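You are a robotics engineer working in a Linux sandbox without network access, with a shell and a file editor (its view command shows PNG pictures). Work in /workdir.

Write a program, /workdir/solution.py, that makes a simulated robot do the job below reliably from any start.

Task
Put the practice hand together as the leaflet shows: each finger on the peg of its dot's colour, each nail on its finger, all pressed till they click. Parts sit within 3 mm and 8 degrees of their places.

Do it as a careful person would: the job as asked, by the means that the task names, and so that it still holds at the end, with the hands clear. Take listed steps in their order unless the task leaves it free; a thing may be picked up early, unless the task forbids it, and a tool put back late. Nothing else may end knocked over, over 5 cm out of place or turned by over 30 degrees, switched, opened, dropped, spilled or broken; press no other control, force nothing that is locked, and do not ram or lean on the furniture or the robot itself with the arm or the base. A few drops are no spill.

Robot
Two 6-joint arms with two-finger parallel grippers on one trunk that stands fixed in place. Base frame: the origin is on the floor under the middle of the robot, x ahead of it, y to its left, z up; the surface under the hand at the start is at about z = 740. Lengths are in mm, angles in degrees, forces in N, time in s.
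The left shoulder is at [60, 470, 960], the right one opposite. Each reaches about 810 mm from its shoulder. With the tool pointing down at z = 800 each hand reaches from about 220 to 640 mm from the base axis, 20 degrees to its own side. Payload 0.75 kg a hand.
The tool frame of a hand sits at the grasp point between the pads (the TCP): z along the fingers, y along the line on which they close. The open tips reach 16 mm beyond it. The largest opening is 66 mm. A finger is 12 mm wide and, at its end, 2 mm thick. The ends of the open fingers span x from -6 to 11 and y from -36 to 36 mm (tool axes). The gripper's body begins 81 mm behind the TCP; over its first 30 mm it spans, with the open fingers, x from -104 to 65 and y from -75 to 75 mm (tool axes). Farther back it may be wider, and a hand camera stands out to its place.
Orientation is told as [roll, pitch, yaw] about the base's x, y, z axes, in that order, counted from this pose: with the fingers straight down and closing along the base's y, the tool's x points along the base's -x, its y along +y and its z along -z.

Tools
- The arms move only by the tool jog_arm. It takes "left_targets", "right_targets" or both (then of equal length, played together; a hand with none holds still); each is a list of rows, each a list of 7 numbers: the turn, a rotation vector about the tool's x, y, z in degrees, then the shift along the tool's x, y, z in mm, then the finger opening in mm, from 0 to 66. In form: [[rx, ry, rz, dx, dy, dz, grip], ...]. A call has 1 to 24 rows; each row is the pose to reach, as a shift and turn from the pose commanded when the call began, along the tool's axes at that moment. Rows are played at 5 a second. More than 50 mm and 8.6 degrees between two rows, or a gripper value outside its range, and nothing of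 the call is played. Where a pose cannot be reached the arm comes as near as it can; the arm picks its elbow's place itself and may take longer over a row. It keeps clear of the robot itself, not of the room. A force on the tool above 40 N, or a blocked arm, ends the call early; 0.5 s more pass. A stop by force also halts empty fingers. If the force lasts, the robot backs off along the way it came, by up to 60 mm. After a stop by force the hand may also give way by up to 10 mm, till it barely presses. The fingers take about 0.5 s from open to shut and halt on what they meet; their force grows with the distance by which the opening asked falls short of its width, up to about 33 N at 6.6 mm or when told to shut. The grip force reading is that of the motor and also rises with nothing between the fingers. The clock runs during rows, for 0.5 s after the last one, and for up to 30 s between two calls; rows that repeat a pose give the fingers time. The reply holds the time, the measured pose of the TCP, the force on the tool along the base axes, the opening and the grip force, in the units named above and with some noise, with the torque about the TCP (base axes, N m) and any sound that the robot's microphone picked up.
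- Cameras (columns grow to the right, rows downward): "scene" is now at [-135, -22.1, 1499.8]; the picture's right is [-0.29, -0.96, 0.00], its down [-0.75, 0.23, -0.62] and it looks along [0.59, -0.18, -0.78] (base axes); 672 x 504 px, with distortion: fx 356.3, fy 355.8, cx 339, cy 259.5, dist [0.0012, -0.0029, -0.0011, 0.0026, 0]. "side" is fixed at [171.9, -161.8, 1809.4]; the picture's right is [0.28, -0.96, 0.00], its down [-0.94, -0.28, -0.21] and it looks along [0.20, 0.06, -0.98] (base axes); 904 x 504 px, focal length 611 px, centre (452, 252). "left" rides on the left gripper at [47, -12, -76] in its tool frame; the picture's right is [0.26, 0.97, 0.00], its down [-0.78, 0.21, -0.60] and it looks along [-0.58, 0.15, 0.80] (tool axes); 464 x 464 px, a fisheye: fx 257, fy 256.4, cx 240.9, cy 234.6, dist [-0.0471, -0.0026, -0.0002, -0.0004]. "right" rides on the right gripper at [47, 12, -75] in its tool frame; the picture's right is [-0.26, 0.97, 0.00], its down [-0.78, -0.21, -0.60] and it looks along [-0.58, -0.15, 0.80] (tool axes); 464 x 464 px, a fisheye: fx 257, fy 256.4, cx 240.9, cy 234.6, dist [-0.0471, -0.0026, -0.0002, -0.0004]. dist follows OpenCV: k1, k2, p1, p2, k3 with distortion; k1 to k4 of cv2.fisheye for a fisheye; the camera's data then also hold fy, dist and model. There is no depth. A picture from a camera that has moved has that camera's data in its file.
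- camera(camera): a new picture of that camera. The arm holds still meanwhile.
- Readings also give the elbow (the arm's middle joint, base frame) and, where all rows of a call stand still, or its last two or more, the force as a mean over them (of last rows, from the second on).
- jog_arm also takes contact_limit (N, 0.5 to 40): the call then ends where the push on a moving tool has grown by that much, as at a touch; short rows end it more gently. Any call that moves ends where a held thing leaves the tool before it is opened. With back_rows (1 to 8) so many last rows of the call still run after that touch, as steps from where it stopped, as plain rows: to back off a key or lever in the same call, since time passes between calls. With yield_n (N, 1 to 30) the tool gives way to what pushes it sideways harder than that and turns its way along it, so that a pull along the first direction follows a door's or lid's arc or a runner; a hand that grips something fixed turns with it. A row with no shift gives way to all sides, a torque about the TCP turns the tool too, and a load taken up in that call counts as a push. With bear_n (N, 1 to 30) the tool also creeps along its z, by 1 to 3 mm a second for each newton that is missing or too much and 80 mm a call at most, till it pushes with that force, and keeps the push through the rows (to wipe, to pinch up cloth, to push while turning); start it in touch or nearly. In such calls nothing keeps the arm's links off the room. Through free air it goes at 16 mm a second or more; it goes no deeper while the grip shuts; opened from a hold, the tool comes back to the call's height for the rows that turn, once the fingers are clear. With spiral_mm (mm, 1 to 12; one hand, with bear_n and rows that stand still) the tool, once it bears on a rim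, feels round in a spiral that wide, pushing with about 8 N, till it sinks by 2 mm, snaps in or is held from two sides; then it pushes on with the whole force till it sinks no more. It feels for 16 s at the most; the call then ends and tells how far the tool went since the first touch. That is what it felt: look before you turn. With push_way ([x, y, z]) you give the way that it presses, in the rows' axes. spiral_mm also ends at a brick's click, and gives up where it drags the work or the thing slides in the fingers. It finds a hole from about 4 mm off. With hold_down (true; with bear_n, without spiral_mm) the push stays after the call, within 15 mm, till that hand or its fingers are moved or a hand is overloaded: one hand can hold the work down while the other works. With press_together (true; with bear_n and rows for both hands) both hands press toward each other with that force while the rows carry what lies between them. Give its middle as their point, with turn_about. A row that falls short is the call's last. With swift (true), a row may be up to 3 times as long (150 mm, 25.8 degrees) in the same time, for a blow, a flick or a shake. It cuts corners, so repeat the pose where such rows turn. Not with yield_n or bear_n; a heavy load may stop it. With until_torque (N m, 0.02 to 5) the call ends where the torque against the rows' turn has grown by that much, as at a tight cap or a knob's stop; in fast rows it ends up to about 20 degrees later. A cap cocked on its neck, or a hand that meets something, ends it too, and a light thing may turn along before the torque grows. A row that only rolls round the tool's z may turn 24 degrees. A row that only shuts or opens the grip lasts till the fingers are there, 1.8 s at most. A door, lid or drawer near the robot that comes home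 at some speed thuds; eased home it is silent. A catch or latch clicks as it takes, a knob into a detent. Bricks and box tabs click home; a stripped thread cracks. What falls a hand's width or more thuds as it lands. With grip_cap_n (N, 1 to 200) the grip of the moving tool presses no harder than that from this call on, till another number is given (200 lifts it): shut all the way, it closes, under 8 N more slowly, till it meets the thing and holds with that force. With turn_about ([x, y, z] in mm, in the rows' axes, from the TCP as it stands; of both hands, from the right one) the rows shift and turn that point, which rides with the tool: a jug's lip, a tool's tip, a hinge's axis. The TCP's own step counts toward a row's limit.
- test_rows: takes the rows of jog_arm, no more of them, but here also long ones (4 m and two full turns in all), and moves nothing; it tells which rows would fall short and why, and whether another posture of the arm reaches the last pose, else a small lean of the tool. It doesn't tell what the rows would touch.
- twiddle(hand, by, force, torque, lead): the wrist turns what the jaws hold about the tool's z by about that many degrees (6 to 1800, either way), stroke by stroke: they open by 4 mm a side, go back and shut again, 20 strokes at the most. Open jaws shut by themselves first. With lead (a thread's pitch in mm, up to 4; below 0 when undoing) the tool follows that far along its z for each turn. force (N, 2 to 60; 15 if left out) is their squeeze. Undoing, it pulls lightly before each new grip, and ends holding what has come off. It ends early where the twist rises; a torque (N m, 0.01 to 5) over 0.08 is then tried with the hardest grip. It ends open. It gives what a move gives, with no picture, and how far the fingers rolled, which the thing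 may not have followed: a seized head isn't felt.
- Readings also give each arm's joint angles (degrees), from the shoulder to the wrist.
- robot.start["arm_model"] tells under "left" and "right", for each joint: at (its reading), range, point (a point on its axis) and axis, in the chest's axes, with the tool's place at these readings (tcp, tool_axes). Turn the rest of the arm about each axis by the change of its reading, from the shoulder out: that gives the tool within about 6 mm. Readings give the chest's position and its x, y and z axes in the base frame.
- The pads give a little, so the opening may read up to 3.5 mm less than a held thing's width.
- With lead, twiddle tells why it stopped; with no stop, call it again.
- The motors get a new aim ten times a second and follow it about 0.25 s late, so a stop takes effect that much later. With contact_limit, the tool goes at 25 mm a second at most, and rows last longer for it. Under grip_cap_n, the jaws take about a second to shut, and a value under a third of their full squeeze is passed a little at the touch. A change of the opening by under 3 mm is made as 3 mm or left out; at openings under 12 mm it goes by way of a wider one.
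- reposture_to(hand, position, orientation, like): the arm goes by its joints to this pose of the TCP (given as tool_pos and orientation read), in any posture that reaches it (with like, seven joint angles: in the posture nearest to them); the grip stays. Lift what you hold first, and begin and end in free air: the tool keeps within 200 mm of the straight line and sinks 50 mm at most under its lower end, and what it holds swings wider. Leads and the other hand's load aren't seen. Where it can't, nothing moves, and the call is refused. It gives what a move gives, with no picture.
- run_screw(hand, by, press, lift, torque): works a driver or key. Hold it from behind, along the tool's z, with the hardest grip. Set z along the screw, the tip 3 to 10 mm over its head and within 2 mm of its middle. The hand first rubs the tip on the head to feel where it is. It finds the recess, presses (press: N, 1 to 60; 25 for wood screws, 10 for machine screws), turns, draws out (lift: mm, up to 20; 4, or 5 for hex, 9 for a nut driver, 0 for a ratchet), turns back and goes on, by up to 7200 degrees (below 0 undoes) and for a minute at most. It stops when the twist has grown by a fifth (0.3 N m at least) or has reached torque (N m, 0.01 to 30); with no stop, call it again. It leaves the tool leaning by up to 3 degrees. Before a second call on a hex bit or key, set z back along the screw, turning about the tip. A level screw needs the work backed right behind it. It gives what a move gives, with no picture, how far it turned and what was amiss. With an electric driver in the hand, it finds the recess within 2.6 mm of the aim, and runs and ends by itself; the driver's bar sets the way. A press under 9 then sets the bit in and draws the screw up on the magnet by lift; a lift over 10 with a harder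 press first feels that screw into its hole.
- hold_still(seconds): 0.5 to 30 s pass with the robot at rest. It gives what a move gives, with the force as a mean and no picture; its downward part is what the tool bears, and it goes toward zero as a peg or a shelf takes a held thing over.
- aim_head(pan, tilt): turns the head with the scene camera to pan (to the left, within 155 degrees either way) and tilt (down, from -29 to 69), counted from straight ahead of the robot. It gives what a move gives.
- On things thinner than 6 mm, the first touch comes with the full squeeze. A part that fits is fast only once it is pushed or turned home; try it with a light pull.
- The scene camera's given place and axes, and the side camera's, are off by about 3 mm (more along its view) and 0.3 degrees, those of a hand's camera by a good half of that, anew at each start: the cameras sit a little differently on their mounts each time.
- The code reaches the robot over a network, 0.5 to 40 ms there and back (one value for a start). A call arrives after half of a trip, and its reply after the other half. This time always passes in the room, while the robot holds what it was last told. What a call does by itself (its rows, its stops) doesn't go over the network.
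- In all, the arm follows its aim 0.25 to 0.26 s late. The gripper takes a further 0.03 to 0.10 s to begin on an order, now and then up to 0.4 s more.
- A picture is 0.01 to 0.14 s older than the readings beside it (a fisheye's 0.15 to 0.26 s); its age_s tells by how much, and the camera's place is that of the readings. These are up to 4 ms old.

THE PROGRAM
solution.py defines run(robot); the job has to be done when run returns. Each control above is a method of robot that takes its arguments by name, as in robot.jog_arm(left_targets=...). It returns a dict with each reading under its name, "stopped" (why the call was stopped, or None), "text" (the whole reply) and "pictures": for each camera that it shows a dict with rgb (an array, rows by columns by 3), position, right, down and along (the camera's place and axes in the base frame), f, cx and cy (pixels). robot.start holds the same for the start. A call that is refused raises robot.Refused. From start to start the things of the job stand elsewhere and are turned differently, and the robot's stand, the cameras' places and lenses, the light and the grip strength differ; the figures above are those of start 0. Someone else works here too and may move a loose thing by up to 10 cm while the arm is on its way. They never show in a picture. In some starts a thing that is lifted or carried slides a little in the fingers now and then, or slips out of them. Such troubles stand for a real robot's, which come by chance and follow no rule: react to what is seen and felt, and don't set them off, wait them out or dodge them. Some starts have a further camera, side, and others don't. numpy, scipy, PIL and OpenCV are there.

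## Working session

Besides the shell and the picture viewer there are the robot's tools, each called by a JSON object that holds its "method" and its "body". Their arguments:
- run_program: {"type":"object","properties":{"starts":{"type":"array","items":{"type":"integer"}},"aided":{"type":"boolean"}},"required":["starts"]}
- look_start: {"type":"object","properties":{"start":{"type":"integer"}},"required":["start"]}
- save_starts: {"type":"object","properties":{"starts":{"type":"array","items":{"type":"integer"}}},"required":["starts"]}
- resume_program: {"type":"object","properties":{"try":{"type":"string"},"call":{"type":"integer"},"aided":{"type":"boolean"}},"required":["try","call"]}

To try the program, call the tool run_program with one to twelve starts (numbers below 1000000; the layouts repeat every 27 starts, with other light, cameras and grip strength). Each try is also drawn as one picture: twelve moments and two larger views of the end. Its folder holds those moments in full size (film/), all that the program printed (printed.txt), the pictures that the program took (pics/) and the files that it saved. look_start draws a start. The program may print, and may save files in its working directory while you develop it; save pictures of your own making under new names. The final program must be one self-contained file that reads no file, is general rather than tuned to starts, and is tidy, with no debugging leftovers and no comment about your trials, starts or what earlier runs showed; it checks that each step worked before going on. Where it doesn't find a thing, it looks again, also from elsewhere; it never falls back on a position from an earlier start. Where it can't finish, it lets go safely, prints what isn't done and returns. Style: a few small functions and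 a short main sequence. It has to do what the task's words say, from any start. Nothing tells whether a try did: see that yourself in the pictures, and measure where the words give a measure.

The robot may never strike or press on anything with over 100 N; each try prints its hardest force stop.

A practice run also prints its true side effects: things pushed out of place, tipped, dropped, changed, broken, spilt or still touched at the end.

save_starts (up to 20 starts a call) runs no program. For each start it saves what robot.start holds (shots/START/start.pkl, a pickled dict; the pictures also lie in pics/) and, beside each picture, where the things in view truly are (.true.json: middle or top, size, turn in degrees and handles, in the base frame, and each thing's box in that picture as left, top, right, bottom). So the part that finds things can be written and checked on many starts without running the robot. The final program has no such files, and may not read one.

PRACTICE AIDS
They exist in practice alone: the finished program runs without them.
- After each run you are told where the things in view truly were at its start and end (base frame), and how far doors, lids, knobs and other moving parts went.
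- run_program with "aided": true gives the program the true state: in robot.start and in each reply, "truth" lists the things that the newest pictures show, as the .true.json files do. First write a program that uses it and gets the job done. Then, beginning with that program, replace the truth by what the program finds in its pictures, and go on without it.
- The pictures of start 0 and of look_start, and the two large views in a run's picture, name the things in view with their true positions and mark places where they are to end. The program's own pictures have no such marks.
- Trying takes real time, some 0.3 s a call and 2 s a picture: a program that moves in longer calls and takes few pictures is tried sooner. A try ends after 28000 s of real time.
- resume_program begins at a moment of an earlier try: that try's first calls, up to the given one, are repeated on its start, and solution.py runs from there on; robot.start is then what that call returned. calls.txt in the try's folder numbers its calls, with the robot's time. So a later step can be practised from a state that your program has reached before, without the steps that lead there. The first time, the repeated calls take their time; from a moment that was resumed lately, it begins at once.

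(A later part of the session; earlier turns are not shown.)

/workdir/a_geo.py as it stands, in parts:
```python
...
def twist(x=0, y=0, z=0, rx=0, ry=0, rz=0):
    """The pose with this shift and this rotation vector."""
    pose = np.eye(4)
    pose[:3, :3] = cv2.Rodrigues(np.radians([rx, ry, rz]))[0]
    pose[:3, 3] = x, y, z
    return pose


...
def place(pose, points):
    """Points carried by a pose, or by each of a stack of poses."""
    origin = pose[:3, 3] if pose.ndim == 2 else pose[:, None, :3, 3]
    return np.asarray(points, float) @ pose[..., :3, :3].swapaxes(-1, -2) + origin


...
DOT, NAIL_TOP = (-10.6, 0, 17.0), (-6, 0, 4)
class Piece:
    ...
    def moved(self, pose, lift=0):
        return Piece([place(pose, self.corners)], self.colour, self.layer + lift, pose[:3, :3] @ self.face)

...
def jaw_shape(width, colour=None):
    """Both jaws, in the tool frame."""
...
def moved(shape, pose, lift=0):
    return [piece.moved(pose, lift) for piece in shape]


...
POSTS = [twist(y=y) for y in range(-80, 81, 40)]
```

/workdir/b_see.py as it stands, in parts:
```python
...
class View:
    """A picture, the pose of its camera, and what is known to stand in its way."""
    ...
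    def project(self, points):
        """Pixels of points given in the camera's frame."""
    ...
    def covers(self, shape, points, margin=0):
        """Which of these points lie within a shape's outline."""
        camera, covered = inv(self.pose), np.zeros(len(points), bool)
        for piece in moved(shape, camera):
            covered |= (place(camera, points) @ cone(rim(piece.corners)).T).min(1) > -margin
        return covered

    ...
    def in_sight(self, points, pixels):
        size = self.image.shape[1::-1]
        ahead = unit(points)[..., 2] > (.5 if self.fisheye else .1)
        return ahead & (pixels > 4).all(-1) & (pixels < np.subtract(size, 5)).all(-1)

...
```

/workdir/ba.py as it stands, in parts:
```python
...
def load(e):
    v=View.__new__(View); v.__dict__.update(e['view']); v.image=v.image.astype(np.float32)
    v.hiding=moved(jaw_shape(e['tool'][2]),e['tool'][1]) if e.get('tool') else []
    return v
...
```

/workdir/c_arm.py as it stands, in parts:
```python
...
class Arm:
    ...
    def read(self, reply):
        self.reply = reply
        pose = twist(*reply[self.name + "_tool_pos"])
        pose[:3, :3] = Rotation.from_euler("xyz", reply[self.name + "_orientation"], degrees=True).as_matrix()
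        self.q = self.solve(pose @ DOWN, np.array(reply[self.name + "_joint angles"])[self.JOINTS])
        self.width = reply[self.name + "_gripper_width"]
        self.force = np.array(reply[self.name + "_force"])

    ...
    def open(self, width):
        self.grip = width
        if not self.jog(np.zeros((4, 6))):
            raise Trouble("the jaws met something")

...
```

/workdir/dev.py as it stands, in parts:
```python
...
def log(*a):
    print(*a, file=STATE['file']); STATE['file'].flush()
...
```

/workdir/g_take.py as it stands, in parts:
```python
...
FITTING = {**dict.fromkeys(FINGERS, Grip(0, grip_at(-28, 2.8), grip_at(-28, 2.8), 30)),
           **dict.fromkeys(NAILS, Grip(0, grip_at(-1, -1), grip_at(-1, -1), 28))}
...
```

{"method": "run_program", "body": {"starts": [2035,2039,2043,2044,2045,2046,2047,2048,2049,2050,2051,2052]}}

```text
start 2035: the program ran to its end; ended at 1066 s after 588 calls; force stops 0; side effects: none; picture: runs/052_start2035/film.png
truly, at the start (base frame, mm): practice thumb middle [462.0, -66.0, 748.0], turned -90.0 degrees; red false nail middle [354.0, -639.0, 768.0], turned -16.0 degrees; practice index finger middle [593.0, 63.0, 748.0], turned 9.0 degrees; pink false nail middle [321.0, -524.0, 768.0], turned -54.0 degrees; practice middle finger middle [398.0, 49.0, 748.0], turned -2.0 degrees; white false nail middle [342.0, -601.0, 768.0], turned -70.0 degrees; practice ring finger middle [551.0, -126.0, 748.0], turned -78.0 degrees; purple false nail middle [364.0, -677.0, 768.0], turned -86.0 degrees; practice little finger middle [415.0, 171.0, 748.0], turned 50.0 degrees; teal false nail middle [332.0, -562.0, 768.0], turned -102.0 degrees; practice hand base middle [420.0, -300.0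, 766.0], turned -90.0 degrees; practice hand leaflet middle [716.0, -418.0, 873.0], turned -99.0 degrees
truly, at the end (base frame, mm): practice thumb middle [436.0, -220.0, 762.0], turned -89.0 degrees; red false nail middle [422.0, -198.0, 764.0], turned -89.0 degrees; practice index finger middle [370.0, -263.0, 762.0], turned -91.0 degrees; pink false nail middle [338.0, -251.0, 764.0], turned -91.0 degrees; practice middle finger middle [356.0, -296.0, 762.0], turned -90.0 degrees; white false nail middle [316.0, -293.0, 764.0], turned -89.0 degrees; practice ring finger middle [362.0, -329.0, 762.0], turned -90.0 degrees; purple false nail middle [326.0, -337.0, 764.0], turned -91.0 degrees; practice little finger middle [381.0, -358.0, 762.0], turned -90.0 degrees; teal false nail middle [355.0, -371.0, 764.0], turned -90.0 degrees; nail holder middle [347.0, -599.0, 755.0], turned -75.0 degrees
all ten parts are in place and have clicked

start 2039: the program ran to its end; ended at 1884 s after 1036 calls; force stops 0; side effects: none; picture: runs/052_start2039/film.png
truly, at the start (base frame, mm): practice thumb middle [319.0, 147.0, 748.0], turned -127.0 degrees; red false nail middle [604.0, -588.0, 768.0], turned -4.0 degrees; practice index finger middle [510.0, 158.0, 748.0], turned -20.0 degrees; pink false nail middle [548.0, -483.0, 768.0], turned -42.0 degrees; practice middle finger middle [516.0, -26.0, 748.0], turned 149.0 degrees; white false nail middle [584.0, -554.0, 768.0], turned -58.0 degrees; practice ring finger middle [360.0, 41.0, 748.0], turned 110.0 degrees; purple false nail middle [621.0, -624.0, 768.0], turned -74.0 degrees; practice little finger middle [330.0, -176.0, 748.0], turned -49.0 degrees; teal false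 nail middle [566.0, -517.0, 768.0], turned -90.0 degrees; practice hand base middle [520.0, -250.0, 766.0], turned -90.0 degrees
truly, at the end (base frame, mm): practice thumb middle [536.0, -170.0, 762.0], turned -90.0 degrees; red false nail middle [522.0, -147.0, 764.0], turned -89.0 degrees; practice index finger middle [469.0, -214.0, 762.0], turned -90.0 degrees; pink false nail middle [548.0, -483.0, 768.0], turned -42.0 degrees; practice middle finger middle [456.0, -246.0, 762.0], turned -89.0 degrees; white false nail middle [585.0, -554.0, 768.0], turned -58.0 degrees; practice ring finger middle [462.0, -279.0, 762.0], turned -90.0 degrees; purple false nail middle [426.0, -286.0, 764.0], turned -91.0 degrees; practice little finger middle [481.0, -308.0, 762.0], turned -90.0 degrees; teal false nail middle [455.0, -321.0, 764.0], turned -90.0 degrees
do not show on the holder
white: the nails do not show on the holder
white: the nails do not show on the holder
white: the nails do not show on the holder
white: the nails do not show on the holder
white: the nails do not show on the holder
pink: the nails do not show on the holder
pink: the nails do not show on the holder
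pink: the nails do not show on the holder
pink: the nails do not show on the holder
pink: the nails do not show on the holder
pink: the nails do not show on the holder
pink: the nails do not show on the holder
pink: the nails do not show on the holder
red: the nails do not show on the holder
red: the nails do not show on the holder
red: the nails do not show on the holder
red: the nails do not show on the holder
red: the nails do not show on the holder
red: the nails do not show on the holder
red: the nails do not show on the holder
red: the nails do not show on the holder
teal: the nails do not show on the holder
teal: the nails do not show on the holder
teal: the nails do not show on the holder
teal: the nails do not show on the holder
teal: the nails do not show on the holder
teal: the nails do not show on the holder
teal: the nails do not show on the holder
teal: the nails do not show on the holder
purple: the nails do not show on the holder
purple: the nails do not show on the holder
purple: the nails do not show on the holder
purple: the nails do not show on the holder
purple: the nails do not show on the holder
purple: the nails do not show on the holder
purple: the nails do not show on the holder
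purple: the nails do not show on the holder
white: the nails do not show on the holder
white: the nails do not show on the holder
white: the nails do not show on the holder
white: the nails do not show on the holder
white: the nails do not show on the holder
white: the nails do not show on the holder
white: the nails do not show on the holder
white: the nails do not show on the holder
pink: the nails do not show on the holder
pink: the nails do not show on the holder
pink: the nails do not show on the holder
pink: the nails do not show on the holder
pink: the nails do not show on the holder
pink: the nails do not show on the holder
pink: the nails do not show on the holder
pink: the nails do not show on the holder
red: the nails do not show on the holder
red: the nails do not show on the holder
red: the nails do not show on the holder
red: the nails do not show on the holder
red: the nails do not show on the holder
not done: white, pink

start 2043: the program ran to its end; ended at 1073 s after 592 calls; force stops 0; side effects: none; picture: runs/052_start2043/film.png
truly, at the start (base frame, mm): practice thumb middle [479.0, 6.0, 748.0], turned -87.0 degrees; red false nail middle [278.0, -632.0, 768.0], turned -40.0 degrees; practice index finger middle [380.0, 39.0, 748.0], turned 147.0 degrees; pink false nail middle [293.0, -514.0, 768.0], turned -78.0 degrees; practice middle finger middle [435.0, -100.0, 748.0], turned -173.0 degrees; white false nail middle [282.0, -593.0, 768.0], turned -94.0 degrees; practice ring finger middle [251.0, 18.0, 748.0], turned -4.0 degrees; purple false nail middle [271.0, -672.0, 768.0], turned -110.0 degrees; practice little finger middle [363.0, -108.0, 748.0], turned -22.0 degrees; teal false nail middle [288.0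, -553.0, 768.0], turned -126.0 degrees; practice hand base middle [420.0, -300.0, 766.0], turned -90.0 degrees; practice hand leaflet middle [706.0, -184.0, 873.0], turned -95.0 degrees; nail holder middle [287.0, -594.0, 755.0], turned -98.0 degrees
truly, at the end (base frame, mm): practice thumb middle [436.0, -220.0, 762.0], turned -90.0 degrees; red false nail middle [422.0, -197.0, 764.0], turned -90.0 degrees; practice index finger middle [369.0, -263.0, 762.0], turned -91.0 degrees; pink false nail middle [338.0, -251.0, 764.0], turned -92.0 degrees; practice middle finger middle [356.0, -297.0, 762.0], turned -89.0 degrees; white false nail middle [316.0, -295.0, 764.0], turned -89.0 degrees; practice ring finger middle [362.0, -329.0, 762.0], turned -90.0 degrees; purple false nail middle [326.0, -336.0, 764.0], turned -92.0 degrees; practice little finger middle [381.0, -358.0, 762.0], turned -90.0 degrees; teal false nail middle [355.0, -371.0, 764.0], turned -90.0 degrees; nail holder middle [287.0, -594.0, 755.0], turned -97.0 degrees
all ten parts are in place and have clicked

start 2044: the program ran to its end; ended at 1051 s after 579 calls; force stops 0; side effects: none; picture: runs/052_start2044/film.png
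truly, at the start (base frame, mm): practice thumb middle [472.0, 159.0, 748.0], turned 173.0 degrees; red false nail middle [338.0, -531.0, 768.0], turned -7.0 degrees; practice index finger middle [380.0, 279.0, 748.0], turned 109.0 degrees; pink false nail middle [288.0, -423.0, 768.0], turned -45.0 degrees; practice middle finger middle [323.0, 110.0, 748.0], turned -169.0 degrees; white false nail middle [320.0, -496.0, 768.0], turned -61.0 degrees; practice ring finger middle [275.0, 244.0, 748.0], turned 174.0 degrees; purple false nail middle [354.0, -568.0, 768.0], turned -77.0 degrees; practice little finger middle [408.0, 60.0, 748.0], turned 97.0 degrees; teal false nail middle [304.0, -459.0, 768.0], turned -93.0 degrees; nail holder middle [326.0, -494.0, 755.0], turned -65.0 degrees
truly, at the end (base frame, mm): practice thumb middle [436.0, -120.0, 762.0], turned -90.0 degrees; red false nail middle [422.0, -97.0, 764.0], turned -90.0 degrees; practice index finger middle [369.0, -164.0, 762.0], turned -90.0 degrees; pink false nail middle [337.0, -152.0, 764.0], turned -89.0 degrees; practice middle finger middle [356.0, -196.0, 762.0], turned -90.0 degrees; white false nail middle [316.0, -193.0, 764.0], turned -89.0 degrees; practice ring finger middle [362.0, -229.0, 762.0], turned -90.0 degrees; purple false nail middle [326.0, -237.0, 764.0], turned -89.0 degrees; practice little finger middle [381.0, -258.0, 762.0], turned -90.0 degrees; teal false nail middle [355.0, -271.0, 764.0], turned -91.0 degrees; nail holder middle [326.0, -494.0, 755.0], turned -66.0 degrees
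all ten parts are in place and have clicked

start 2045: the program ran to its end; ended at 1091 s after 606 calls; force stops 1, the hardest at 43 N; side effects: none; picture: runs/052_start2045/film.png
truly, at the start (base frame, mm): practice thumb middle [460.0, -86.0, 748.0], turned 177.0 degrees; red false nail middle [340.0, -659.0, 768.0], turned -21.0 degrees; practice index finger middle [449.0, 27.0, 748.0], turned 85.0 degrees; pink false nail middle [317.0, -542.0, 768.0], turned -59.0 degrees; practice middle finger middle [366.0, -156.0, 748.0], turned 98.0 degrees; white false nail middle [332.0, -621.0, 768.0], turned -75.0 degrees; practice ring finger middle [283.0, -78.0, 748.0], turned 69.0 degrees; purple false nail middle [347.0, -699.0, 768.0], turned -91.0 degrees; practice little finger middle [229.0, 84.0, 748.0], turned -130.0 degrees; teal false nail middle [325.0, -581.0, 768.0], turned -107.0 degrees; practice hand base middle [420.0, -350.0, 766.0], turned -90.0 degrees; practice hand leaflet middle [703.0, -367.0, 873.0], turned -77.0 degrees
truly, at the end (base frame, mm): practice thumb middle [436.0, -270.0, 762.0], turned -90.0 degrees; red false nail middle [422.0, -247.0, 764.0], turned -88.0 degrees; practice index finger middle [369.0, -314.0, 762.0], turned -90.0 degrees; pink false nail middle [337.0, -302.0, 764.0], turned -89.0 degrees; practice middle finger middle [356.0, -346.0, 762.0], turned -90.0 degrees; white false nail middle [316.0, -343.0, 764.0], turned -89.0 degrees; practice ring finger middle [362.0, -379.0, 762.0], turned -90.0 degrees; purple false nail middle [327.0, -387.0, 764.0], turned -88.0 degrees; practice little finger middle [381.0, -408.0, 762.0], turned -90.0 degrees; teal false nail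 middle [355.0, -421.0, 764.0], turned -90.0 degrees; nail holder middle [339.0, -620.0, 755.0], turned -80.0 degrees
all ten parts are in place and have clicked

start 2046: the program ran to its end; ended at 1154 s after 648 calls; force stops 0; side effects: none; picture: runs/052_start2046/film.png
truly, at the start (base frame, mm): practice thumb middle [394.0, 53.0, 748.0], turned 93.0 degrees; red false nail middle [490.0, -493.0, 768.0], turned -6.0 degrees; practice index finger middle [523.0, 39.0, 748.0], turned -24.0 degrees; pink false nail middle [438.0, -387.0, 768.0], turned -44.0 degrees; practice middle finger middle [247.0, 11.0, 748.0], turned -168.0 degrees; white false nail middle [472.0, -459.0, 768.0], turned -60.0 degrees; practice ring finger middle [257.0, 291.0, 748.0], turned 6.0 degrees; purple false nail middle [507.0, -530.0, 768.0], turned -76.0 degrees; practice little finger middle [338.0, 228.0, 748.0], turned 98.0 degrees; teal false nail middle [455.0, -422.0, 768.0], turned -92.0 degrees; practice hand base middle [420.0, -150.0, 766.0], turned -90.0 degrees
truly, at the end (base frame, mm): practice thumb middle [436.0, -70.0, 762.0], turned -90.0 degrees; red false nail middle [422.0, -48.0, 764.0], turned -90.0 degrees; practice index finger middle [369.0, -113.0, 762.0], turned -90.0 degrees; pink false nail middle [338.0, -102.0, 764.0], turned -90.0 degrees; practice middle finger middle [356.0, -146.0, 762.0], turned -90.0 degrees; white false nail middle [316.0, -143.0, 764.0], turned -91.0 degrees; practice ring finger middle [362.0, -179.0, 762.0], turned -90.0 degrees; purple false nail middle [326.0, -186.0, 764.0], turned -91.0 degrees; practice little finger middle [381.0, -208.0, 762.0], turned -89.0 degrees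; teal false nail middle [355.0, -221.0, 764.0], turned -90.0 degrees
all ten parts are in place and have clicked

start 2047: the program ran to its end; ended at 1073 s after 582 calls; force stops 0; side effects: none; picture: runs/052_start2047/film.png
truly, at the start (base frame, mm): practice thumb middle [421.0, 68.0, 748.0], turned 126.0 degrees; red false nail middle [356.0, -550.0, 768.0], turned -31.0 degrees; practice index finger middle [583.0, 136.0, 748.0], turned 31.0 degrees; pink false nail middle [353.0, -432.0, 768.0], turned -69.0 degrees; practice middle finger middle [433.0, -62.0, 748.0], turned -25.0 degrees; white false nail middle [354.0, -511.0, 768.0], turned -85.0 degrees; practice ring finger middle [318.0, 204.0, 748.0], turned -164.0 degrees; purple false nail middle [356.0, -591.0, 768.0], turned -101.0 degrees; practice little finger middle [560.0, -12.0, 748.0], turned 57.0 degrees; teal false nail middle [354.0, -470.0, 768.0], turned -117.0 degrees; practice hand base middle [520.0, -250.0, 766.0], turned -90.0 degrees
truly, at the end (base frame, mm): practice thumb middle [536.0, -170.0, 762.0], turned -90.0 degrees; red false nail middle [522.0, -148.0, 764.0], turned -89.0 degrees; practice index finger middle [470.0, -213.0, 762.0], turned -91.0 degrees; pink false nail middle [438.0, -201.0, 765.0], turned -93.0 degrees; practice middle finger middle [456.0, -246.0, 762.0], turned -90.0 degrees; white false nail middle [416.0, -243.0, 764.0], turned -87.0 degrees; practice ring finger middle [462.0, -279.0, 762.0], turned -90.0 degrees; purple false nail middle [426.0, -286.0, 764.0], turned -91.0 degrees; practice little finger middle [481.0, -307.0, 762.0], turned -90.0 degrees; teal false nail middle [455.0, -321.0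, 764.0], turned -90.0 degrees; nail holder middle [359.0, -511.0, 755.0], turned -89.0 degrees
ring: it is not where it was
all ten parts are in place and have clicked

start 2048: the program ran to its end; ended at 1235 s after 671 calls; force stops 0; side effects: none; picture: runs/052_start2048/film.png
truly, at the start (base frame, mm): practice thumb middle [346.0, 91.0, 748.0], turned 27.0 degrees; red false nail middle [462.0, -561.0, 768.0], turned -54.0 degrees; practice index finger middle [460.0, 68.0, 748.0], turned -169.0 degrees; pink false nail middle [505.0, -450.0, 768.0], turned -92.0 degrees; practice middle finger middle [345.0, -44.0, 748.0], turned -85.0 degrees; white false nail middle [475.0, -524.0, 768.0], turned -108.0 degrees; practice ring finger middle [241.0, 107.0, 748.0], turned 19.0 degrees; purple false nail middle [447.0, -598.0, 768.0], turned -124.0 degrees; practice little finger middle [513.0, -39.0, 748.0], turned 29.0 degrees; teal false nail middle [491.0, -487.0, 768.0], turned -140.0 degrees; practice hand base middle [420.0, -250.0, 766.0], turned -90.0 degrees
truly, at the end (base frame, mm): practice thumb middle [436.0, -170.0, 762.0], turned -90.0 degrees; red false nail middle [422.0, -147.0, 764.0], turned -90.0 degrees; practice index finger middle [369.0, -213.0, 762.0], turned -90.0 degrees; pink false nail middle [337.0, -202.0, 764.0], turned -90.0 degrees; practice middle finger middle [356.0, -246.0, 762.0], turned -90.0 degrees; white false nail middle [316.0, -243.0, 764.0], turned -90.0 degrees; practice ring finger middle [362.0, -279.0, 762.0], turned -90.0 degrees; purple false nail middle [326.0, -287.0, 764.0], turned -90.0 degrees; practice little finger middle [381.0, -308.0, 762.0], turned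 -90.0 degrees; teal false nail middle [355.0, -321.0, 764.0], turned -92.0 degrees; nail holder middle [482.0, -527.0, 755.0], turned -111.0 degrees
index: it is not where it was
ring: it slipped out of the jaws
white: the nails do not show on the holder
all ten parts are in place and have clicked

start 2049: the program ran to its end; ended at 977 s after 553 calls; force stops 0; side effects: none; picture: runs/052_start2049/film.png
truly, at the start (base frame, mm): practice thumb middle [448.0, 36.0, 748.0], turned 153.0 degrees; red false nail middle [529.0, -646.0, 768.0], turned -41.0 degrees; practice index finger middle [408.0, -84.0, 748.0], turned -155.0 degrees; pink false nail middle [547.0, -529.0, 768.0], turned -79.0 degrees; practice middle finger middle [289.0, -94.0, 748.0], turned -89.0 degrees; white false nail middle [534.0, -607.0, 768.0], turned -95.0 degrees; practice ring finger middle [453.0, 197.0, 748.0], turned -82.0 degrees; purple false nail middle [522.0, -686.0, 768.0], turned -111.0 degrees; practice little finger middle [532.0, -53.0, 748.0], turned -61.0 degrees; teal false nail middle [541.0, -567.0, 768.0], turned -127.0 degrees; practice hand base middle [470.0, -300.0, 766.0], turned -90.0 degrees; practice hand leaflet middle [773.0, -270.0, 873.0], turned -74.0 degrees
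truly, at the end (base frame, mm): practice thumb middle [486.0, -220.0, 762.0], turned -90.0 degrees; red false nail middle [472.0, -198.0, 764.0], turned -90.0 degrees; practice index finger middle [419.0, -263.0, 762.0], turned -90.0 degrees; pink false nail middle [387.0, -252.0, 764.0], turned -90.0 degrees; practice middle finger middle [406.0, -296.0, 762.0], turned -90.0 degrees; white false nail middle [366.0, -293.0, 764.0], turned -90.0 degrees; practice ring finger middle [412.0, -329.0, 762.0], turned -90.0 degrees; purple false nail middle [376.0, -336.0, 764.0], turned -91.0 degrees; practice little finger middle [431.0, -358.0, 762.0], turned -90.0 degrees; teal false nail middle [405.0, -371.0, 764.0], turned -91.0 degrees; nail holder middle [541.0, -609.0, 755.0], turned -98.0 degrees
all ten parts are in place and have clicked

start 2050: the program ran to its end; ended at 1028 s after 584 calls; force stops 0; side effects: none; picture: runs/052_start2050/film.png
truly, at the start (base frame, mm): practice thumb middle [361.0, 114.0, 748.0], turned -112.0 degrees; red false nail middle [490.0, -655.0, 768.0], turned -34.0 degrees; practice index finger middle [483.0, 194.0, 748.0], turned 117.0 degrees; pink false nail middle [493.0, -536.0, 768.0], turned -72.0 degrees; practice middle finger middle [326.0, -109.0, 748.0], turned 139.0 degrees; white false nail middle [490.0, -616.0, 768.0], turned -88.0 degrees; practice ring finger middle [421.0, 12.0, 748.0], turned 138.0 degrees; purple false nail middle [488.0, -695.0, 768.0], turned -104.0 degrees; practice little finger middle [472.0, -85.0, 748.0], turned 7.0 degrees; teal false nail middle [492.0, -575.0, 768.0], turned -120.0 degrees; practice hand base middle [470.0, -300.0, 766.0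], turned -90.0 degrees
truly, at the end (base frame, mm): practice thumb middle [486.0, -220.0, 762.0], turned -90.0 degrees; red false nail middle [472.0, -197.0, 764.0], turned -90.0 degrees; practice index finger middle [419.0, -264.0, 762.0], turned -90.0 degrees; pink false nail middle [387.0, -252.0, 764.0], turned -90.0 degrees; practice middle finger middle [406.0, -296.0, 762.0], turned -90.0 degrees; white false nail middle [366.0, -293.0, 764.0], turned -90.0 degrees; practice ring finger middle [412.0, -329.0, 762.0], turned -90.0 degrees; purple false nail middle [376.0, -337.0, 764.0], turned -90.0 degrees; practice little finger middle [431.0, -358.0, 762.0], turned -90.0 degrees; teal false nail middle [405.0, -371.0, 764.0], turned -89.0 degrees; nail holder middle [497.0, -616.0, 755.0], turned -92.0 degrees
all ten parts are in place and have clicked

start 2051: the program ran to its end; ended at 1128 s after 643 calls; force stops 0; side effects: none; picture: runs/052_start2051/film.png
truly, at the start (base frame, mm): practice thumb middle [340.0, 16.0, 748.0], turned -170.0 degrees; red false nail middle [366.0, -534.0, 768.0], turned -2.0 degrees; practice index finger middle [309.0, 187.0, 748.0], turned -37.0 degrees; pink false nail middle [306.0, -431.0, 768.0], turned -40.0 degrees; practice middle finger middle [258.0, 39.0, 748.0], turned -10.0 degrees; white false nail middle [346.0, -500.0, 768.0], turned -56.0 degrees; practice ring finger middle [424.0, 281.0, 748.0], turned -71.0 degrees; purple false nail middle [386.0, -569.0, 768.0], turned -72.0 degrees; practice little finger middle [501.0, 28.0, 748.0], turned -169.0 degrees; teal false nail middle [326.0, -465.0, 768.0], turned -88.0 degrees; practice hand base middle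 [470.0, -200.0, 766.0], turned -90.0 degrees
truly, at the end (base frame, mm): practice thumb middle [486.0, -120.0, 762.0], turned -90.0 degrees; red false nail middle [472.0, -97.0, 764.0], turned -90.0 degrees; practice index finger middle [419.0, -163.0, 762.0], turned -90.0 degrees; pink false nail middle [387.0, -152.0, 764.0], turned -89.0 degrees; practice middle finger middle [406.0, -196.0, 762.0], turned -90.0 degrees; white false nail middle [366.0, -193.0, 764.0], turned -90.0 degrees; practice ring finger middle [412.0, -229.0, 762.0], turned -90.0 degrees; purple false nail middle [376.0, -236.0, 764.0], turned -91.0 degrees; practice little finger middle [431.0, -258.0, 762.0], turned -90.0 degrees; teal false nail middle [405.0, -271.0, 764.0], turned -90.0 degrees; nail holder middle [350.0, -498.0, 755.0], turned -60.0 degrees
thumb: the base is not where it was
all ten parts are in place and have clicked

start 2052: the program ran to its end; ended at 1134 s after 631 calls; force stops 0; side effects: none; picture: runs/052_start2052/film.png
truly, at the start (base frame, mm): practice thumb middle [382.0, 206.0, 748.0], turned -125.0 degrees; red false nail middle [409.0, -522.0, 768.0], turned -54.0 degrees; practice index finger middle [270.0, 56.0, 748.0], turned -163.0 degrees; pink false nail middle [454.0, -412.0, 768.0], turned -92.0 degrees; practice middle finger middle [381.0, 16.0, 748.0], turned -10.0 degrees; white false nail middle [423.0, -486.0, 768.0], turned -108.0 degrees; practice ring finger middle [505.0, 28.0, 748.0], turned 61.0 degrees; purple false nail middle [393.0, -559.0, 768.0], turned -124.0 degrees; practice little finger middle [536.0, 139.0, 748.0], turned 41.0 degrees; teal false nail middle [439.0, -448.0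, 768.0], turned -140.0 degrees; practice hand base middle [470.0, -200.0, 766.0], turned -90.0 degrees
truly, at the end (base frame, mm): practice thumb middle [486.0, -120.0, 762.0], turned -90.0 degrees; red false nail middle [472.0, -98.0, 764.0], turned -89.0 degrees; practice index finger middle [419.0, -164.0, 762.0], turned -90.0 degrees; pink false nail middle [387.0, -152.0, 764.0], turned -90.0 degrees; practice middle finger middle [406.0, -196.0, 762.0], turned -90.0 degrees; white false nail middle [366.0, -193.0, 764.0], turned -92.0 degrees; practice ring finger middle [412.0, -228.0, 762.0], turned -91.0 degrees; purple false nail middle [376.0, -235.0, 764.0], turned -93.0 degrees; practice little finger middle [431.0, -258.0, 762.0], turned -90.0 degrees; teal false nail middle [405.0, -271.0, 764.0], turned -92.0 degrees; nail holder middle [428.0, -488.0, 755.0], turned -112.0 degrees
all ten parts are in place and have clicked
```

```bash
cd /workdir && cat > v30.py <<'E'
import glob,os,sys,re,cv2,numpy as np
def pics(d):
    f=sorted(glob.glob(d+'/pics/*.png'),key=lambda x:int(os.path.basename(x).split('_')[0]))
    f=[x for x in f if not os.path.basename(x).startswith('000')]
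    c=[int(l.split()[0]) for l in open(d+'/calls.txt') if ' camera' in l]
    print(len(f),len(c))
    return dict(zip(c,f))
if __name__=='__main__':
    im=[]
    for d,n in (('runs/052_start2039',3),('runs/052_start2048',1)):
        P=pics(d)
        for c in re.findall(r'do not show on the holder call (\d+)',open(d+'/log.txt').read())[:n]:
            if int(c) in P: im.append(cv2.resize(cv2.imread(P[int(c)])[::-1,::-1],None,fx=1.9,fy=1.9))
    while len(im)<4: im.append(im[0]*0)
    cv2.imwrite('view/a.png',np.vstack([np.hstack(im[:2]),np.hstack(im[2:])]))
E
python3 v30.py; grep -E "rectangle 52|find_holder" runs/052_start2039/log.txt | cut -c1-100| sort | uniq -c | sort -rn | head -20;  grep -E "rectangle 52|find_holder" runs/052_start2048/log.txt | head -12
```

```text
279 279
148 148
     15    rectangle 52 0.34 [ 595.42 -554.95  740.      0.      0.     24.  ]
      7    rectangle 52 0.34 [ 593.69 -554.47  740.      0.      0.     27.  ]
      7    rectangle 52 0.33 [ 595.42 -554.95  740.      0.      0.     24.  ]
      6    rectangle 52 0.35 [ 593.69 -554.47  740.      0.      0.     27.  ]
      6    rectangle 52 0.32 [ 595.42 -554.95  740.      0.      0.     24.  ]
      4    rectangle 52 0.35 [ 594.6  -553.12  740.      0.      0.     24.  ]
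      4    rectangle 52 0.33 [ 593.69 -554.47  740.      0.      0.     27.  ]
      3    rectangle 52 0.34 [ 594.6  -553.12  740.      0.      0.     24.  ]
      2    rectangle 52 0.35 [ 595.42 -554.95  740.      0.      0.     24.  ]
      2    rectangle 52 0.33 [ 594.6  -553.12  740.      0.      0.     24.  ]
      1    rectangle 52 0.36 [ 595.42 -554.95  740.      0.      0.     24.  ]
      1    rectangle 52 0.36 [ 593.69 -554.47  740.      0.      0.     27.  ]
      1    rectangle 52 0.34 [ 596.38 -555.35  740.      0.      0.     27.  ]
      1    [211] find_holder other 0.92 n198 [ 0.04  0.56 -0.11 -0.25 -0.08 -0.05]
      1    [210] find_holder other 0.96 n202 [ 0.25  0.87 -0.3  -0.23 -0.07  0.05]
      1    [209] find_holder other 0.97 n181 [ 0.54  0.36  0.55 -0.12  0.02  0.16]
      1    [197] find_holder other 0.97 n238 [-0.16  0.15  0.09 -0.11 -0.05 -0.06]
      1    [196] find_holder other 0.98 n248 [ 0.04  0.86  0.27 -0.08 -0.02  0.08]
      1    [195] find_holder other 0.99 n218 [ 0.23  0.11 -0.16 -0.19 -0.03  0.04]
      1    [187] find_holder other 0.98 n290 [ 0.96  0.42 -0.39 -0.2  -0.08 -0.05]
   rectangle 52 0.44 [ 485.03 -518.73  740.      0.      0.    -21.  ]
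   rectangle 52 0.44 [ 485.03 -518.73  740.      0.      0.    -21.  ]
   rectangle 52 0.44 [ 485.03 -518.73  740.      0.      0.    -21.  ]
   rectangle 52 0.44 [ 485.03 -518.73  740.      0.      0.    -21.  ]
   rectangle 52 0.43 [ 485.03 -518.73  740.      0.      0.    -21.  ]
   rectangle 52 0.44 [ 485.03 -518.73  740.      0.      0.    -21.  ]
   rectangle 52 0.43 [ 485.03 -518.73  740.      0.      0.    -21.  ]
   rectangle 52 0.43 [ 486.9  -519.44  740.      0.      0.    -21.  ]
   [89] find_holder other 0.95 n219 [-0.91 -0.68  3.59  0.12 -0.13  0.03]
   [90] find_holder other 0.96 n301 [-0.01  0.2  -0.26  0.05 -0.28  0.  ]
   [91] find_holder other 0.91 n294 [ 0.93  0.82 -0.01  0.05 -0.25 -0.09]
   [104] find_holder other 0.97 n202 [ 0.42  0.84  0.18  0.13 -0.07  0.07]
```

View /workdir/view/a.png

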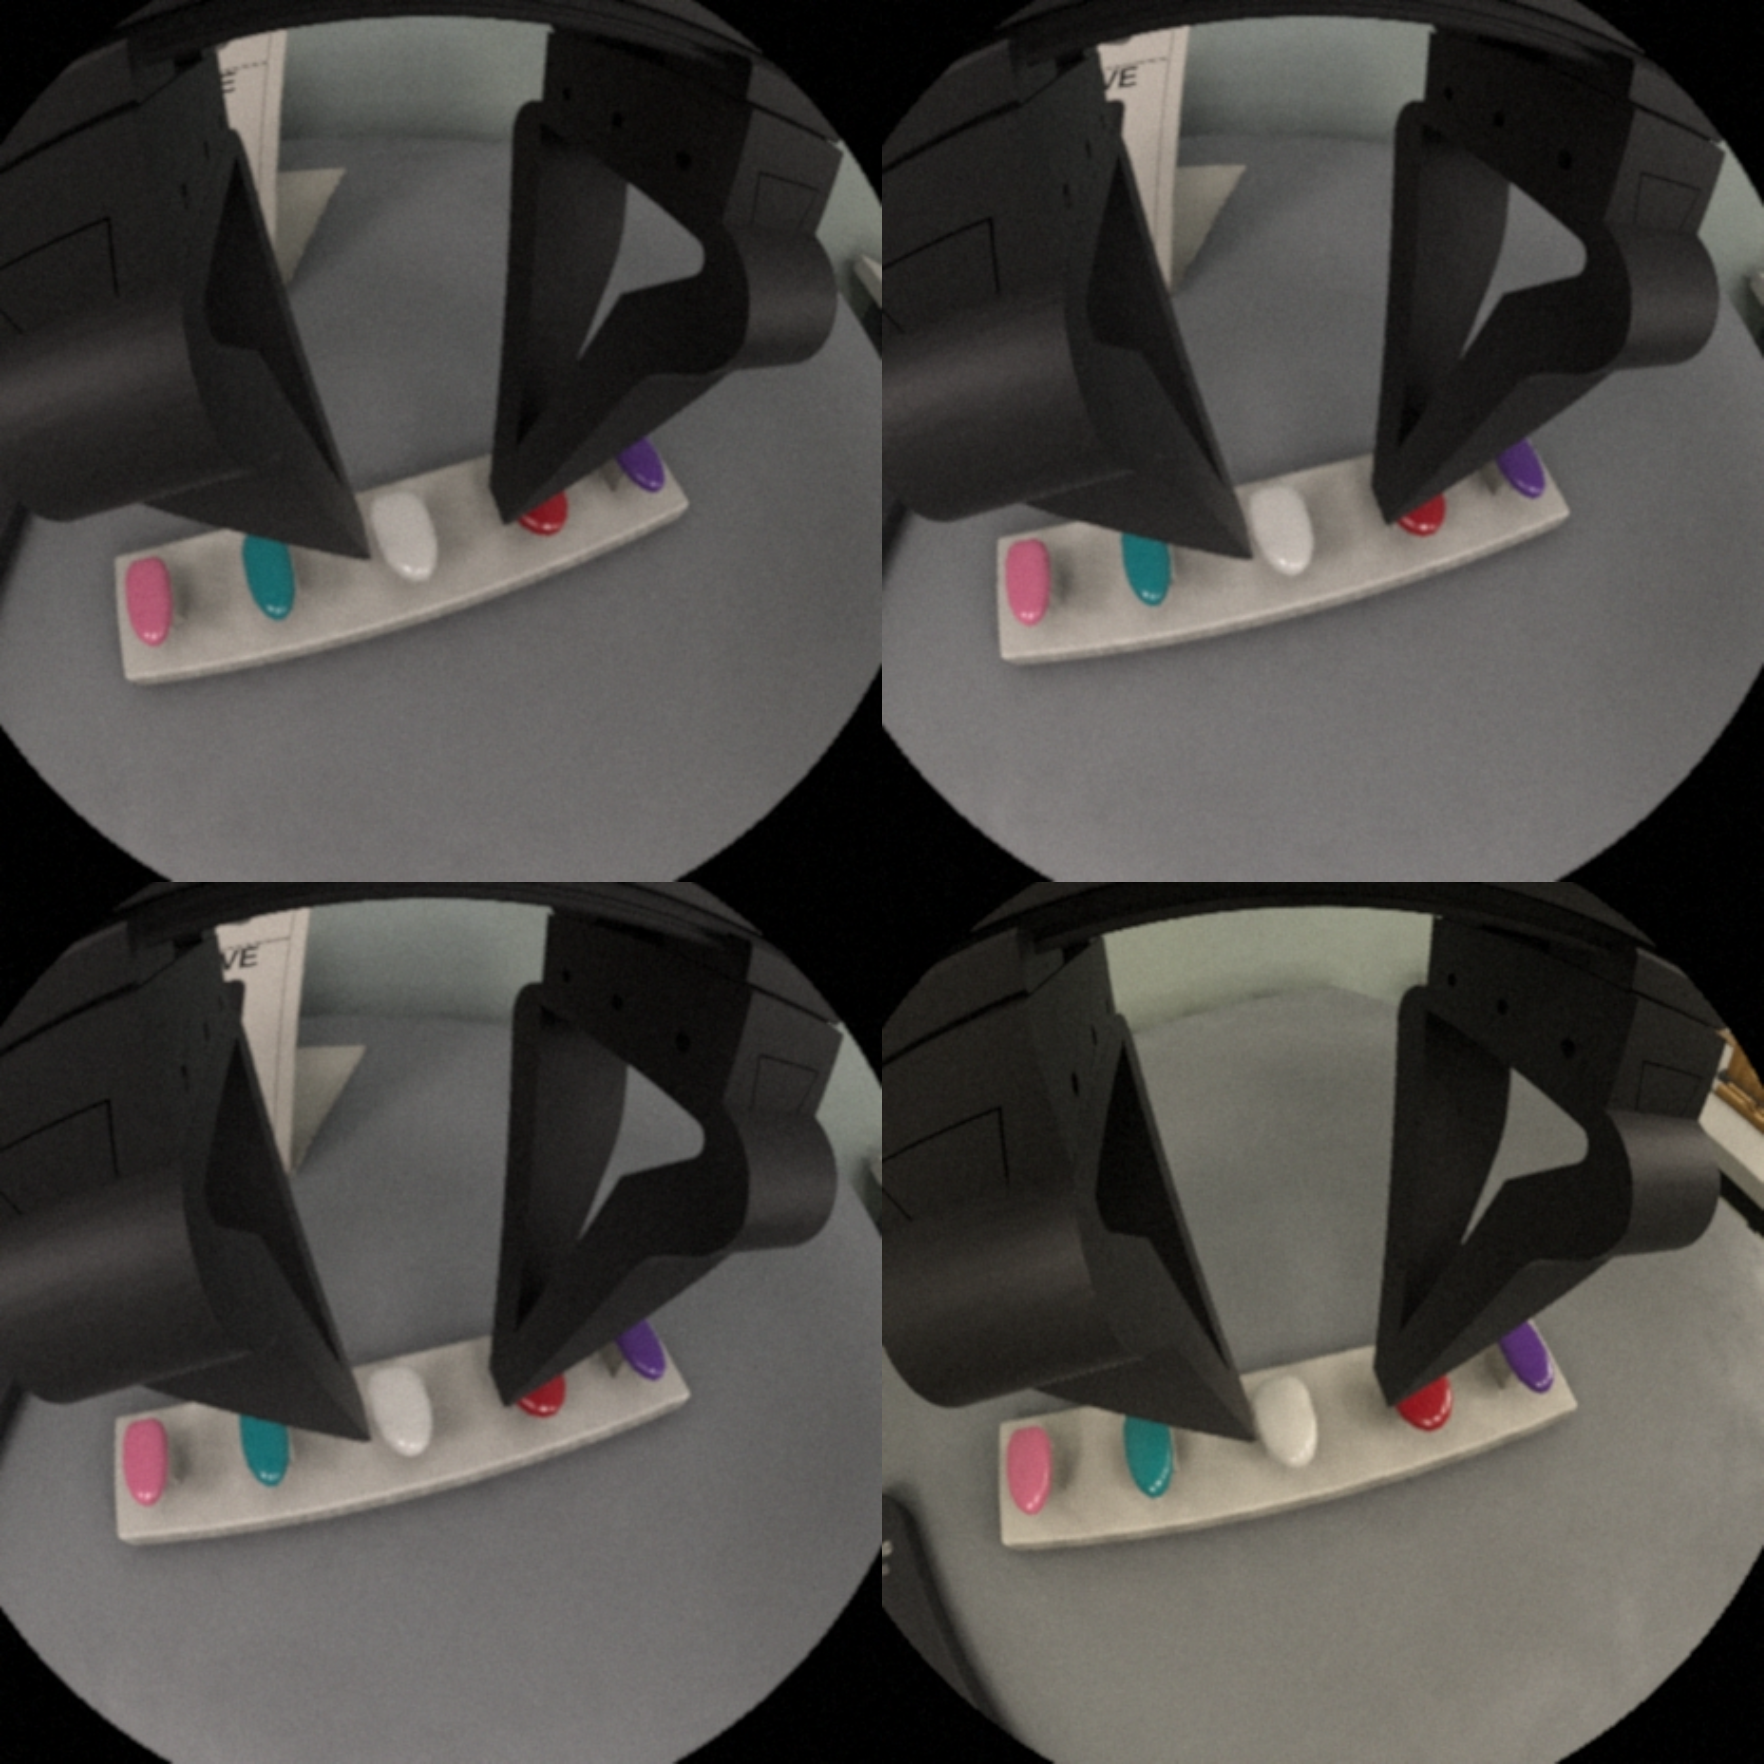

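```bash
cd /workdir && cat > v31.py <<'E'
import pickle,numpy as np,cv2,sys,glob,time,itertools
exec(''.join(open(f).read() for f in 'a_geo.py b_see.py c_arm.py d_find.py e_bench.py f_look.py g_take.py'.split()))
L=pickle.load(open('runs/052_start2048/log.pkl','rb')); e=[x for x in L if x['tag']=='find_holder'][0]
view=View.__new__(View); view.__dict__.update(e['view']); mount=e['tool'][5]
for z in (35,45,55,65):
    row=''
    for x in (-14,0,8,16,24,32):
        ok=[]
        for ex,ey,et in itertools.product((-20,-10,0,10,20),(-18,0,18),(-5,0,5)):
            tool=twist(ex,ey,rz=et)@twist(x,0,z)@FITTING['red'].open
            view.pose=tool@mount; pts=np.array([place(p,NAIL_TOP) for p in POSTS])
            hid=view.covers(moved(jaw_shape(28),tool),pts,.03); cp=place(inv(view.pose),pts)
            ok.append((~hid&view.in_sight(cp,view.project(cp))).all())
        row+='  %.2f'%np.mean(ok)
    print(z,row)
E
python3 v31.py; grep -B8 -A12 "TROUBLE the base" runs/052_start2051/log.txt | cut -c1-160; W=170 ./lg.sh runs/052_start2047 pink red | grep -E "press|heard|->|feel|miss \[.*hold"; grep -B14 -A12 "stopped" runs/052_start2045/log.txt | cut -c1-190 | head -60
```

```text
35   0.51  0.80  0.98  1.00  1.00  0.98
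45   0.60  0.82  1.00  1.00  1.00  1.00
55   0.62  0.96  1.00  1.00  1.00  1.00
65   0.76  1.00  1.00  1.00  1.00  1.00
         mv travel r miss [0.01 0.64 0.43] st 417 want [-117.09  -41.06   21.97] short [-0.09  0.33 -0.26  0.03  0.25  0.25] trim [0. 0. 0. 0. 0. 0.] slack [0.1
calibrate left call 20 clock 38.5 real 34
         mv travel l miss [-1.75 -1.23 -0.6 ] st 585 want [113.05  62.3  -62.53] short [-0.22 -0.18  0.23  0.01 -0.15 -0.14] trim [0. 0. 0. 0. 0. 0.] slack [0.1
   [8] calibrate base 0.90 n248 [ 0.98  0.43 -0.36  0.9  -1.47  3.17]
         mv travel l miss [-2.96 -0.13 -0.49] st 585 want [ 3.76  3.92 -0.04] short [-0.31  0.31 -0.7   0.13  0.28  0.16] trim [0. 0. 0. 0. 0. 0.] slack [0.13 0
   [9] calibrate base 0.92 n275 [ 0.42  1.03  1.01  0.27 -0.18 -0.23]
         mv travel l miss [-0.62  1.05 -1.37] st 585 want [-5.54  0.2  -0.59] short [-0.04  0.19 -0.63  0.15  0.31  0.04] trim [0. 0. 0. 0. 0. 0.] slack [0.13 0
   [10] calibrate base 0.48 n257 [-1.69  7.94  5.35  1.53 -3.22  5.25]
TROUBLE the base is not where it was call 27
         mv travel l miss [ 1.42 -0.85  1.14] st 417 want [-110.48  -66.09   62.24] short [-0.24 -0.05  0.28 -0.09 -0.31  0.06] trim [0. 0. 0. 0. 0. 0.] slack [
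   rectangle 250 0.27 [ 468. -196.  740.    0.    0.    0.]
   [11] survey base 1.00 n146 [ 0.55  0.1   0.01 -0.   -0.02 -0.32]
   rectangle 52 0.55 [ 348.64 -497.15  740.      0.      0.     30.  ]
is_in_place thumb call 31 clock 56.3 real 47
         mv travel r miss [-1.17 -0.07 -1.08] st 554 want [ 95.52  59.46 -45.54] short [-0.09  0.04 -0.3   0.05  0.15  0.02] trim [0. 0. 0. 0. 0. 0.] slack [0.1
   [12] find_hand base 0.94 n328 [-0.17 -0.47 -0.39 -0.03 -0.34  0.69]
   [12] find_hand base 0.94 n328 [ 0.07 -0.    0.01 -0.04 -0.29 -0.  ]
   [12] is_in_place thumb 0.04 n123 [-1.4  -0.07 -0.19  0.02 -0.12  0.03]
   -> False clicks 0 of 0 askew [ 0. -0.] []
fetch thumb call 33 clock 62.1 real 51
locate thumb call 33 clock 62.1 real 51
      miss [-0.25 -3.14 40.47 -0.36 -1.32  0.42] hold [-0.38  0.24 -1.12  0.01  1.34 -0.15]
      miss [ 0.06 -0.58 24.23 -0.06 -0.28  0.02] hold [-0.36  0.31 -1.1   0.03  1.5  -0.13]
      miss [-0.41  0.36 13.24  0.02 -0.56  0.06] hold [-0.36  0.22 -1.23  0.04  2.03 -0.09]
      miss [ 0.02 -0.1  10.03  0.05 -0.11 -0.47] hold [-0.36  0.27 -1.29  0.02  2.11 -0.09]
      miss [ 0.13  0.54  1.33  0.01  0.14 -0.18] hold [-0.29  0.26 -1.34  0.09  1.89  0.02]
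       442 ['open', 'let_go'] [445.5, -204.4, 782.5] F [-1.8, -0.7, 0.9] w 22.6 ['heard: snap']
   -> True clicks 7 of 7 askew [ 0.43 -0.49] []
   [94] find_hand base 0.91 n454 [-0.07  0.18  0.21  0.08 -0.06  0.03]
   [94] find_hand base 0.91 n454 [-0.   -0.   -0.01  0.1  -0.01 -0.  ]
   [94] find_play other 0.92 n61 [0.13 0.08 0.02 0.   0.   0.5 ]
   [94] is_in_place pink 0.97 n39 [-0.36  0.12  0.42 -0.01 -0.19  0.57]
   -> True clicks 6 of 7 askew [ 0.08 -0.1 ] []
press_home pink call 436 clock 806.0 real 676
         mv creep r miss [ 0.3   0.46 -0.12] st 334 want [-3.52  6.86 -1.87] short [-0.    0.01 -0.05 -0.1   0.23  0.02] trim [-0.01 -0.06  0.38  0.08 -0.38 -0.03] slack [0.17 0.14 0.19 0.25
         mv press_home r miss [ 0.14  0.   -0.03] st 333 want [-0.    0.65  0.03] short [ 0.07 -0.06  0.11 -0.14 -0.14  0.11] trim [-0.01 -0.06  0.38  0.08 -0.38 -0.03] slack [0.17 0.14 0.19
       440 ['press', 'press_home'] [344.7, -302.4, 785.5] F [0.7, -0.6, 10.5] w 0.0 
       441 ['press', 'press_home'] [344.8, -302.4, 785.5] F [0.3, 0.5, 16.1] w 0.0 
       442 ['press', 'press_home'] [344.8, -302.4, 785.4] F [0.3, 0.0, 20.6] w 0.0 
       443 ['press', 'press_home'] [344.8, -302.4, 785.4] F [0.7, -0.5, 27.0] w 0.0 
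       444 ['press', 'press_home'] [344.9, -302.4, 785.3] F [0.6, 0.3, 33.2] w 0.0 
       445 ['press', 'press_home'] [344.9, -302.4, 785.3] F [0.5, -1.0, 39.4] w 0.0 
       446 ['press', 'press_home'] [345.0, -303.1, 785.5] F [-0.9, -0.7, 2.7] w 0.3 ['stopped in row 2 (right hand): the force on the tool passed its limit at 43 N (the readings are from']
       447 ['relax', 'press'] [345.6, -302.6, 785.5] F [1.2, 0.8, 2.2] w 0.0 
       448 ['press', 'press_home'] [345.6, -302.6, 785.5] F [1.3, 1.3, 3.2] w 0.0 
         mv rise r miss [1.24 0.62 0.32] st 334 want [-0.   -1.29 -0.16] short [ 0.03  0.18 -0.23 -0.03  0.69  0.07] trim [-0.01 -0.06  0.38  0.08 -0.38 -0.03] slack [0.17 0.14 0.19 0.25 0.1
is_in_place index call 449 clock 827.4 real 695
         mv is_in_place r miss [-1.4   1.05 -1.31] st 363 want [-4.92  1.12 -7.03] short [-0.03  0.1  -0.53 -0.52  0.77  0.28] trim [-0.01 -0.06  0.38  0.08 -0.38 -0.03] slack [0.17 0.14 0.1
   [95] find_hand base 0.93 n557 [ 0.55 -1.2  -0.6  -0.1  -0.02 -0.05]
   [95] find_hand base 0.93 n557 [ 0.01  0.01 -0.   -0.01 -0.02 -0.01]
   [95] is_in_place index 0.97 n93 [-0.01  0.19  0.51  0.14  0.41  0.47]
   [95] find_play other 0.96 n91 [ 0.25 -0.03  0.03  0.    0.01  0.47]
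   -> True clicks 6 of 7 askew [0.13 0.5 ] []
press_home index call 451 clock 829.3 real 697
         mv creep r miss [-1.86 -0.13 -1.26] st 369 want [-1.32  3.64 -1.42] short [-0.11  0.09 -0.53  0.02  0.54  0.14] trim [-0.03 -0.04  0.26  0.08 -0.26 -0.  ] slack [0.18 0.15 0.27 0.25
```

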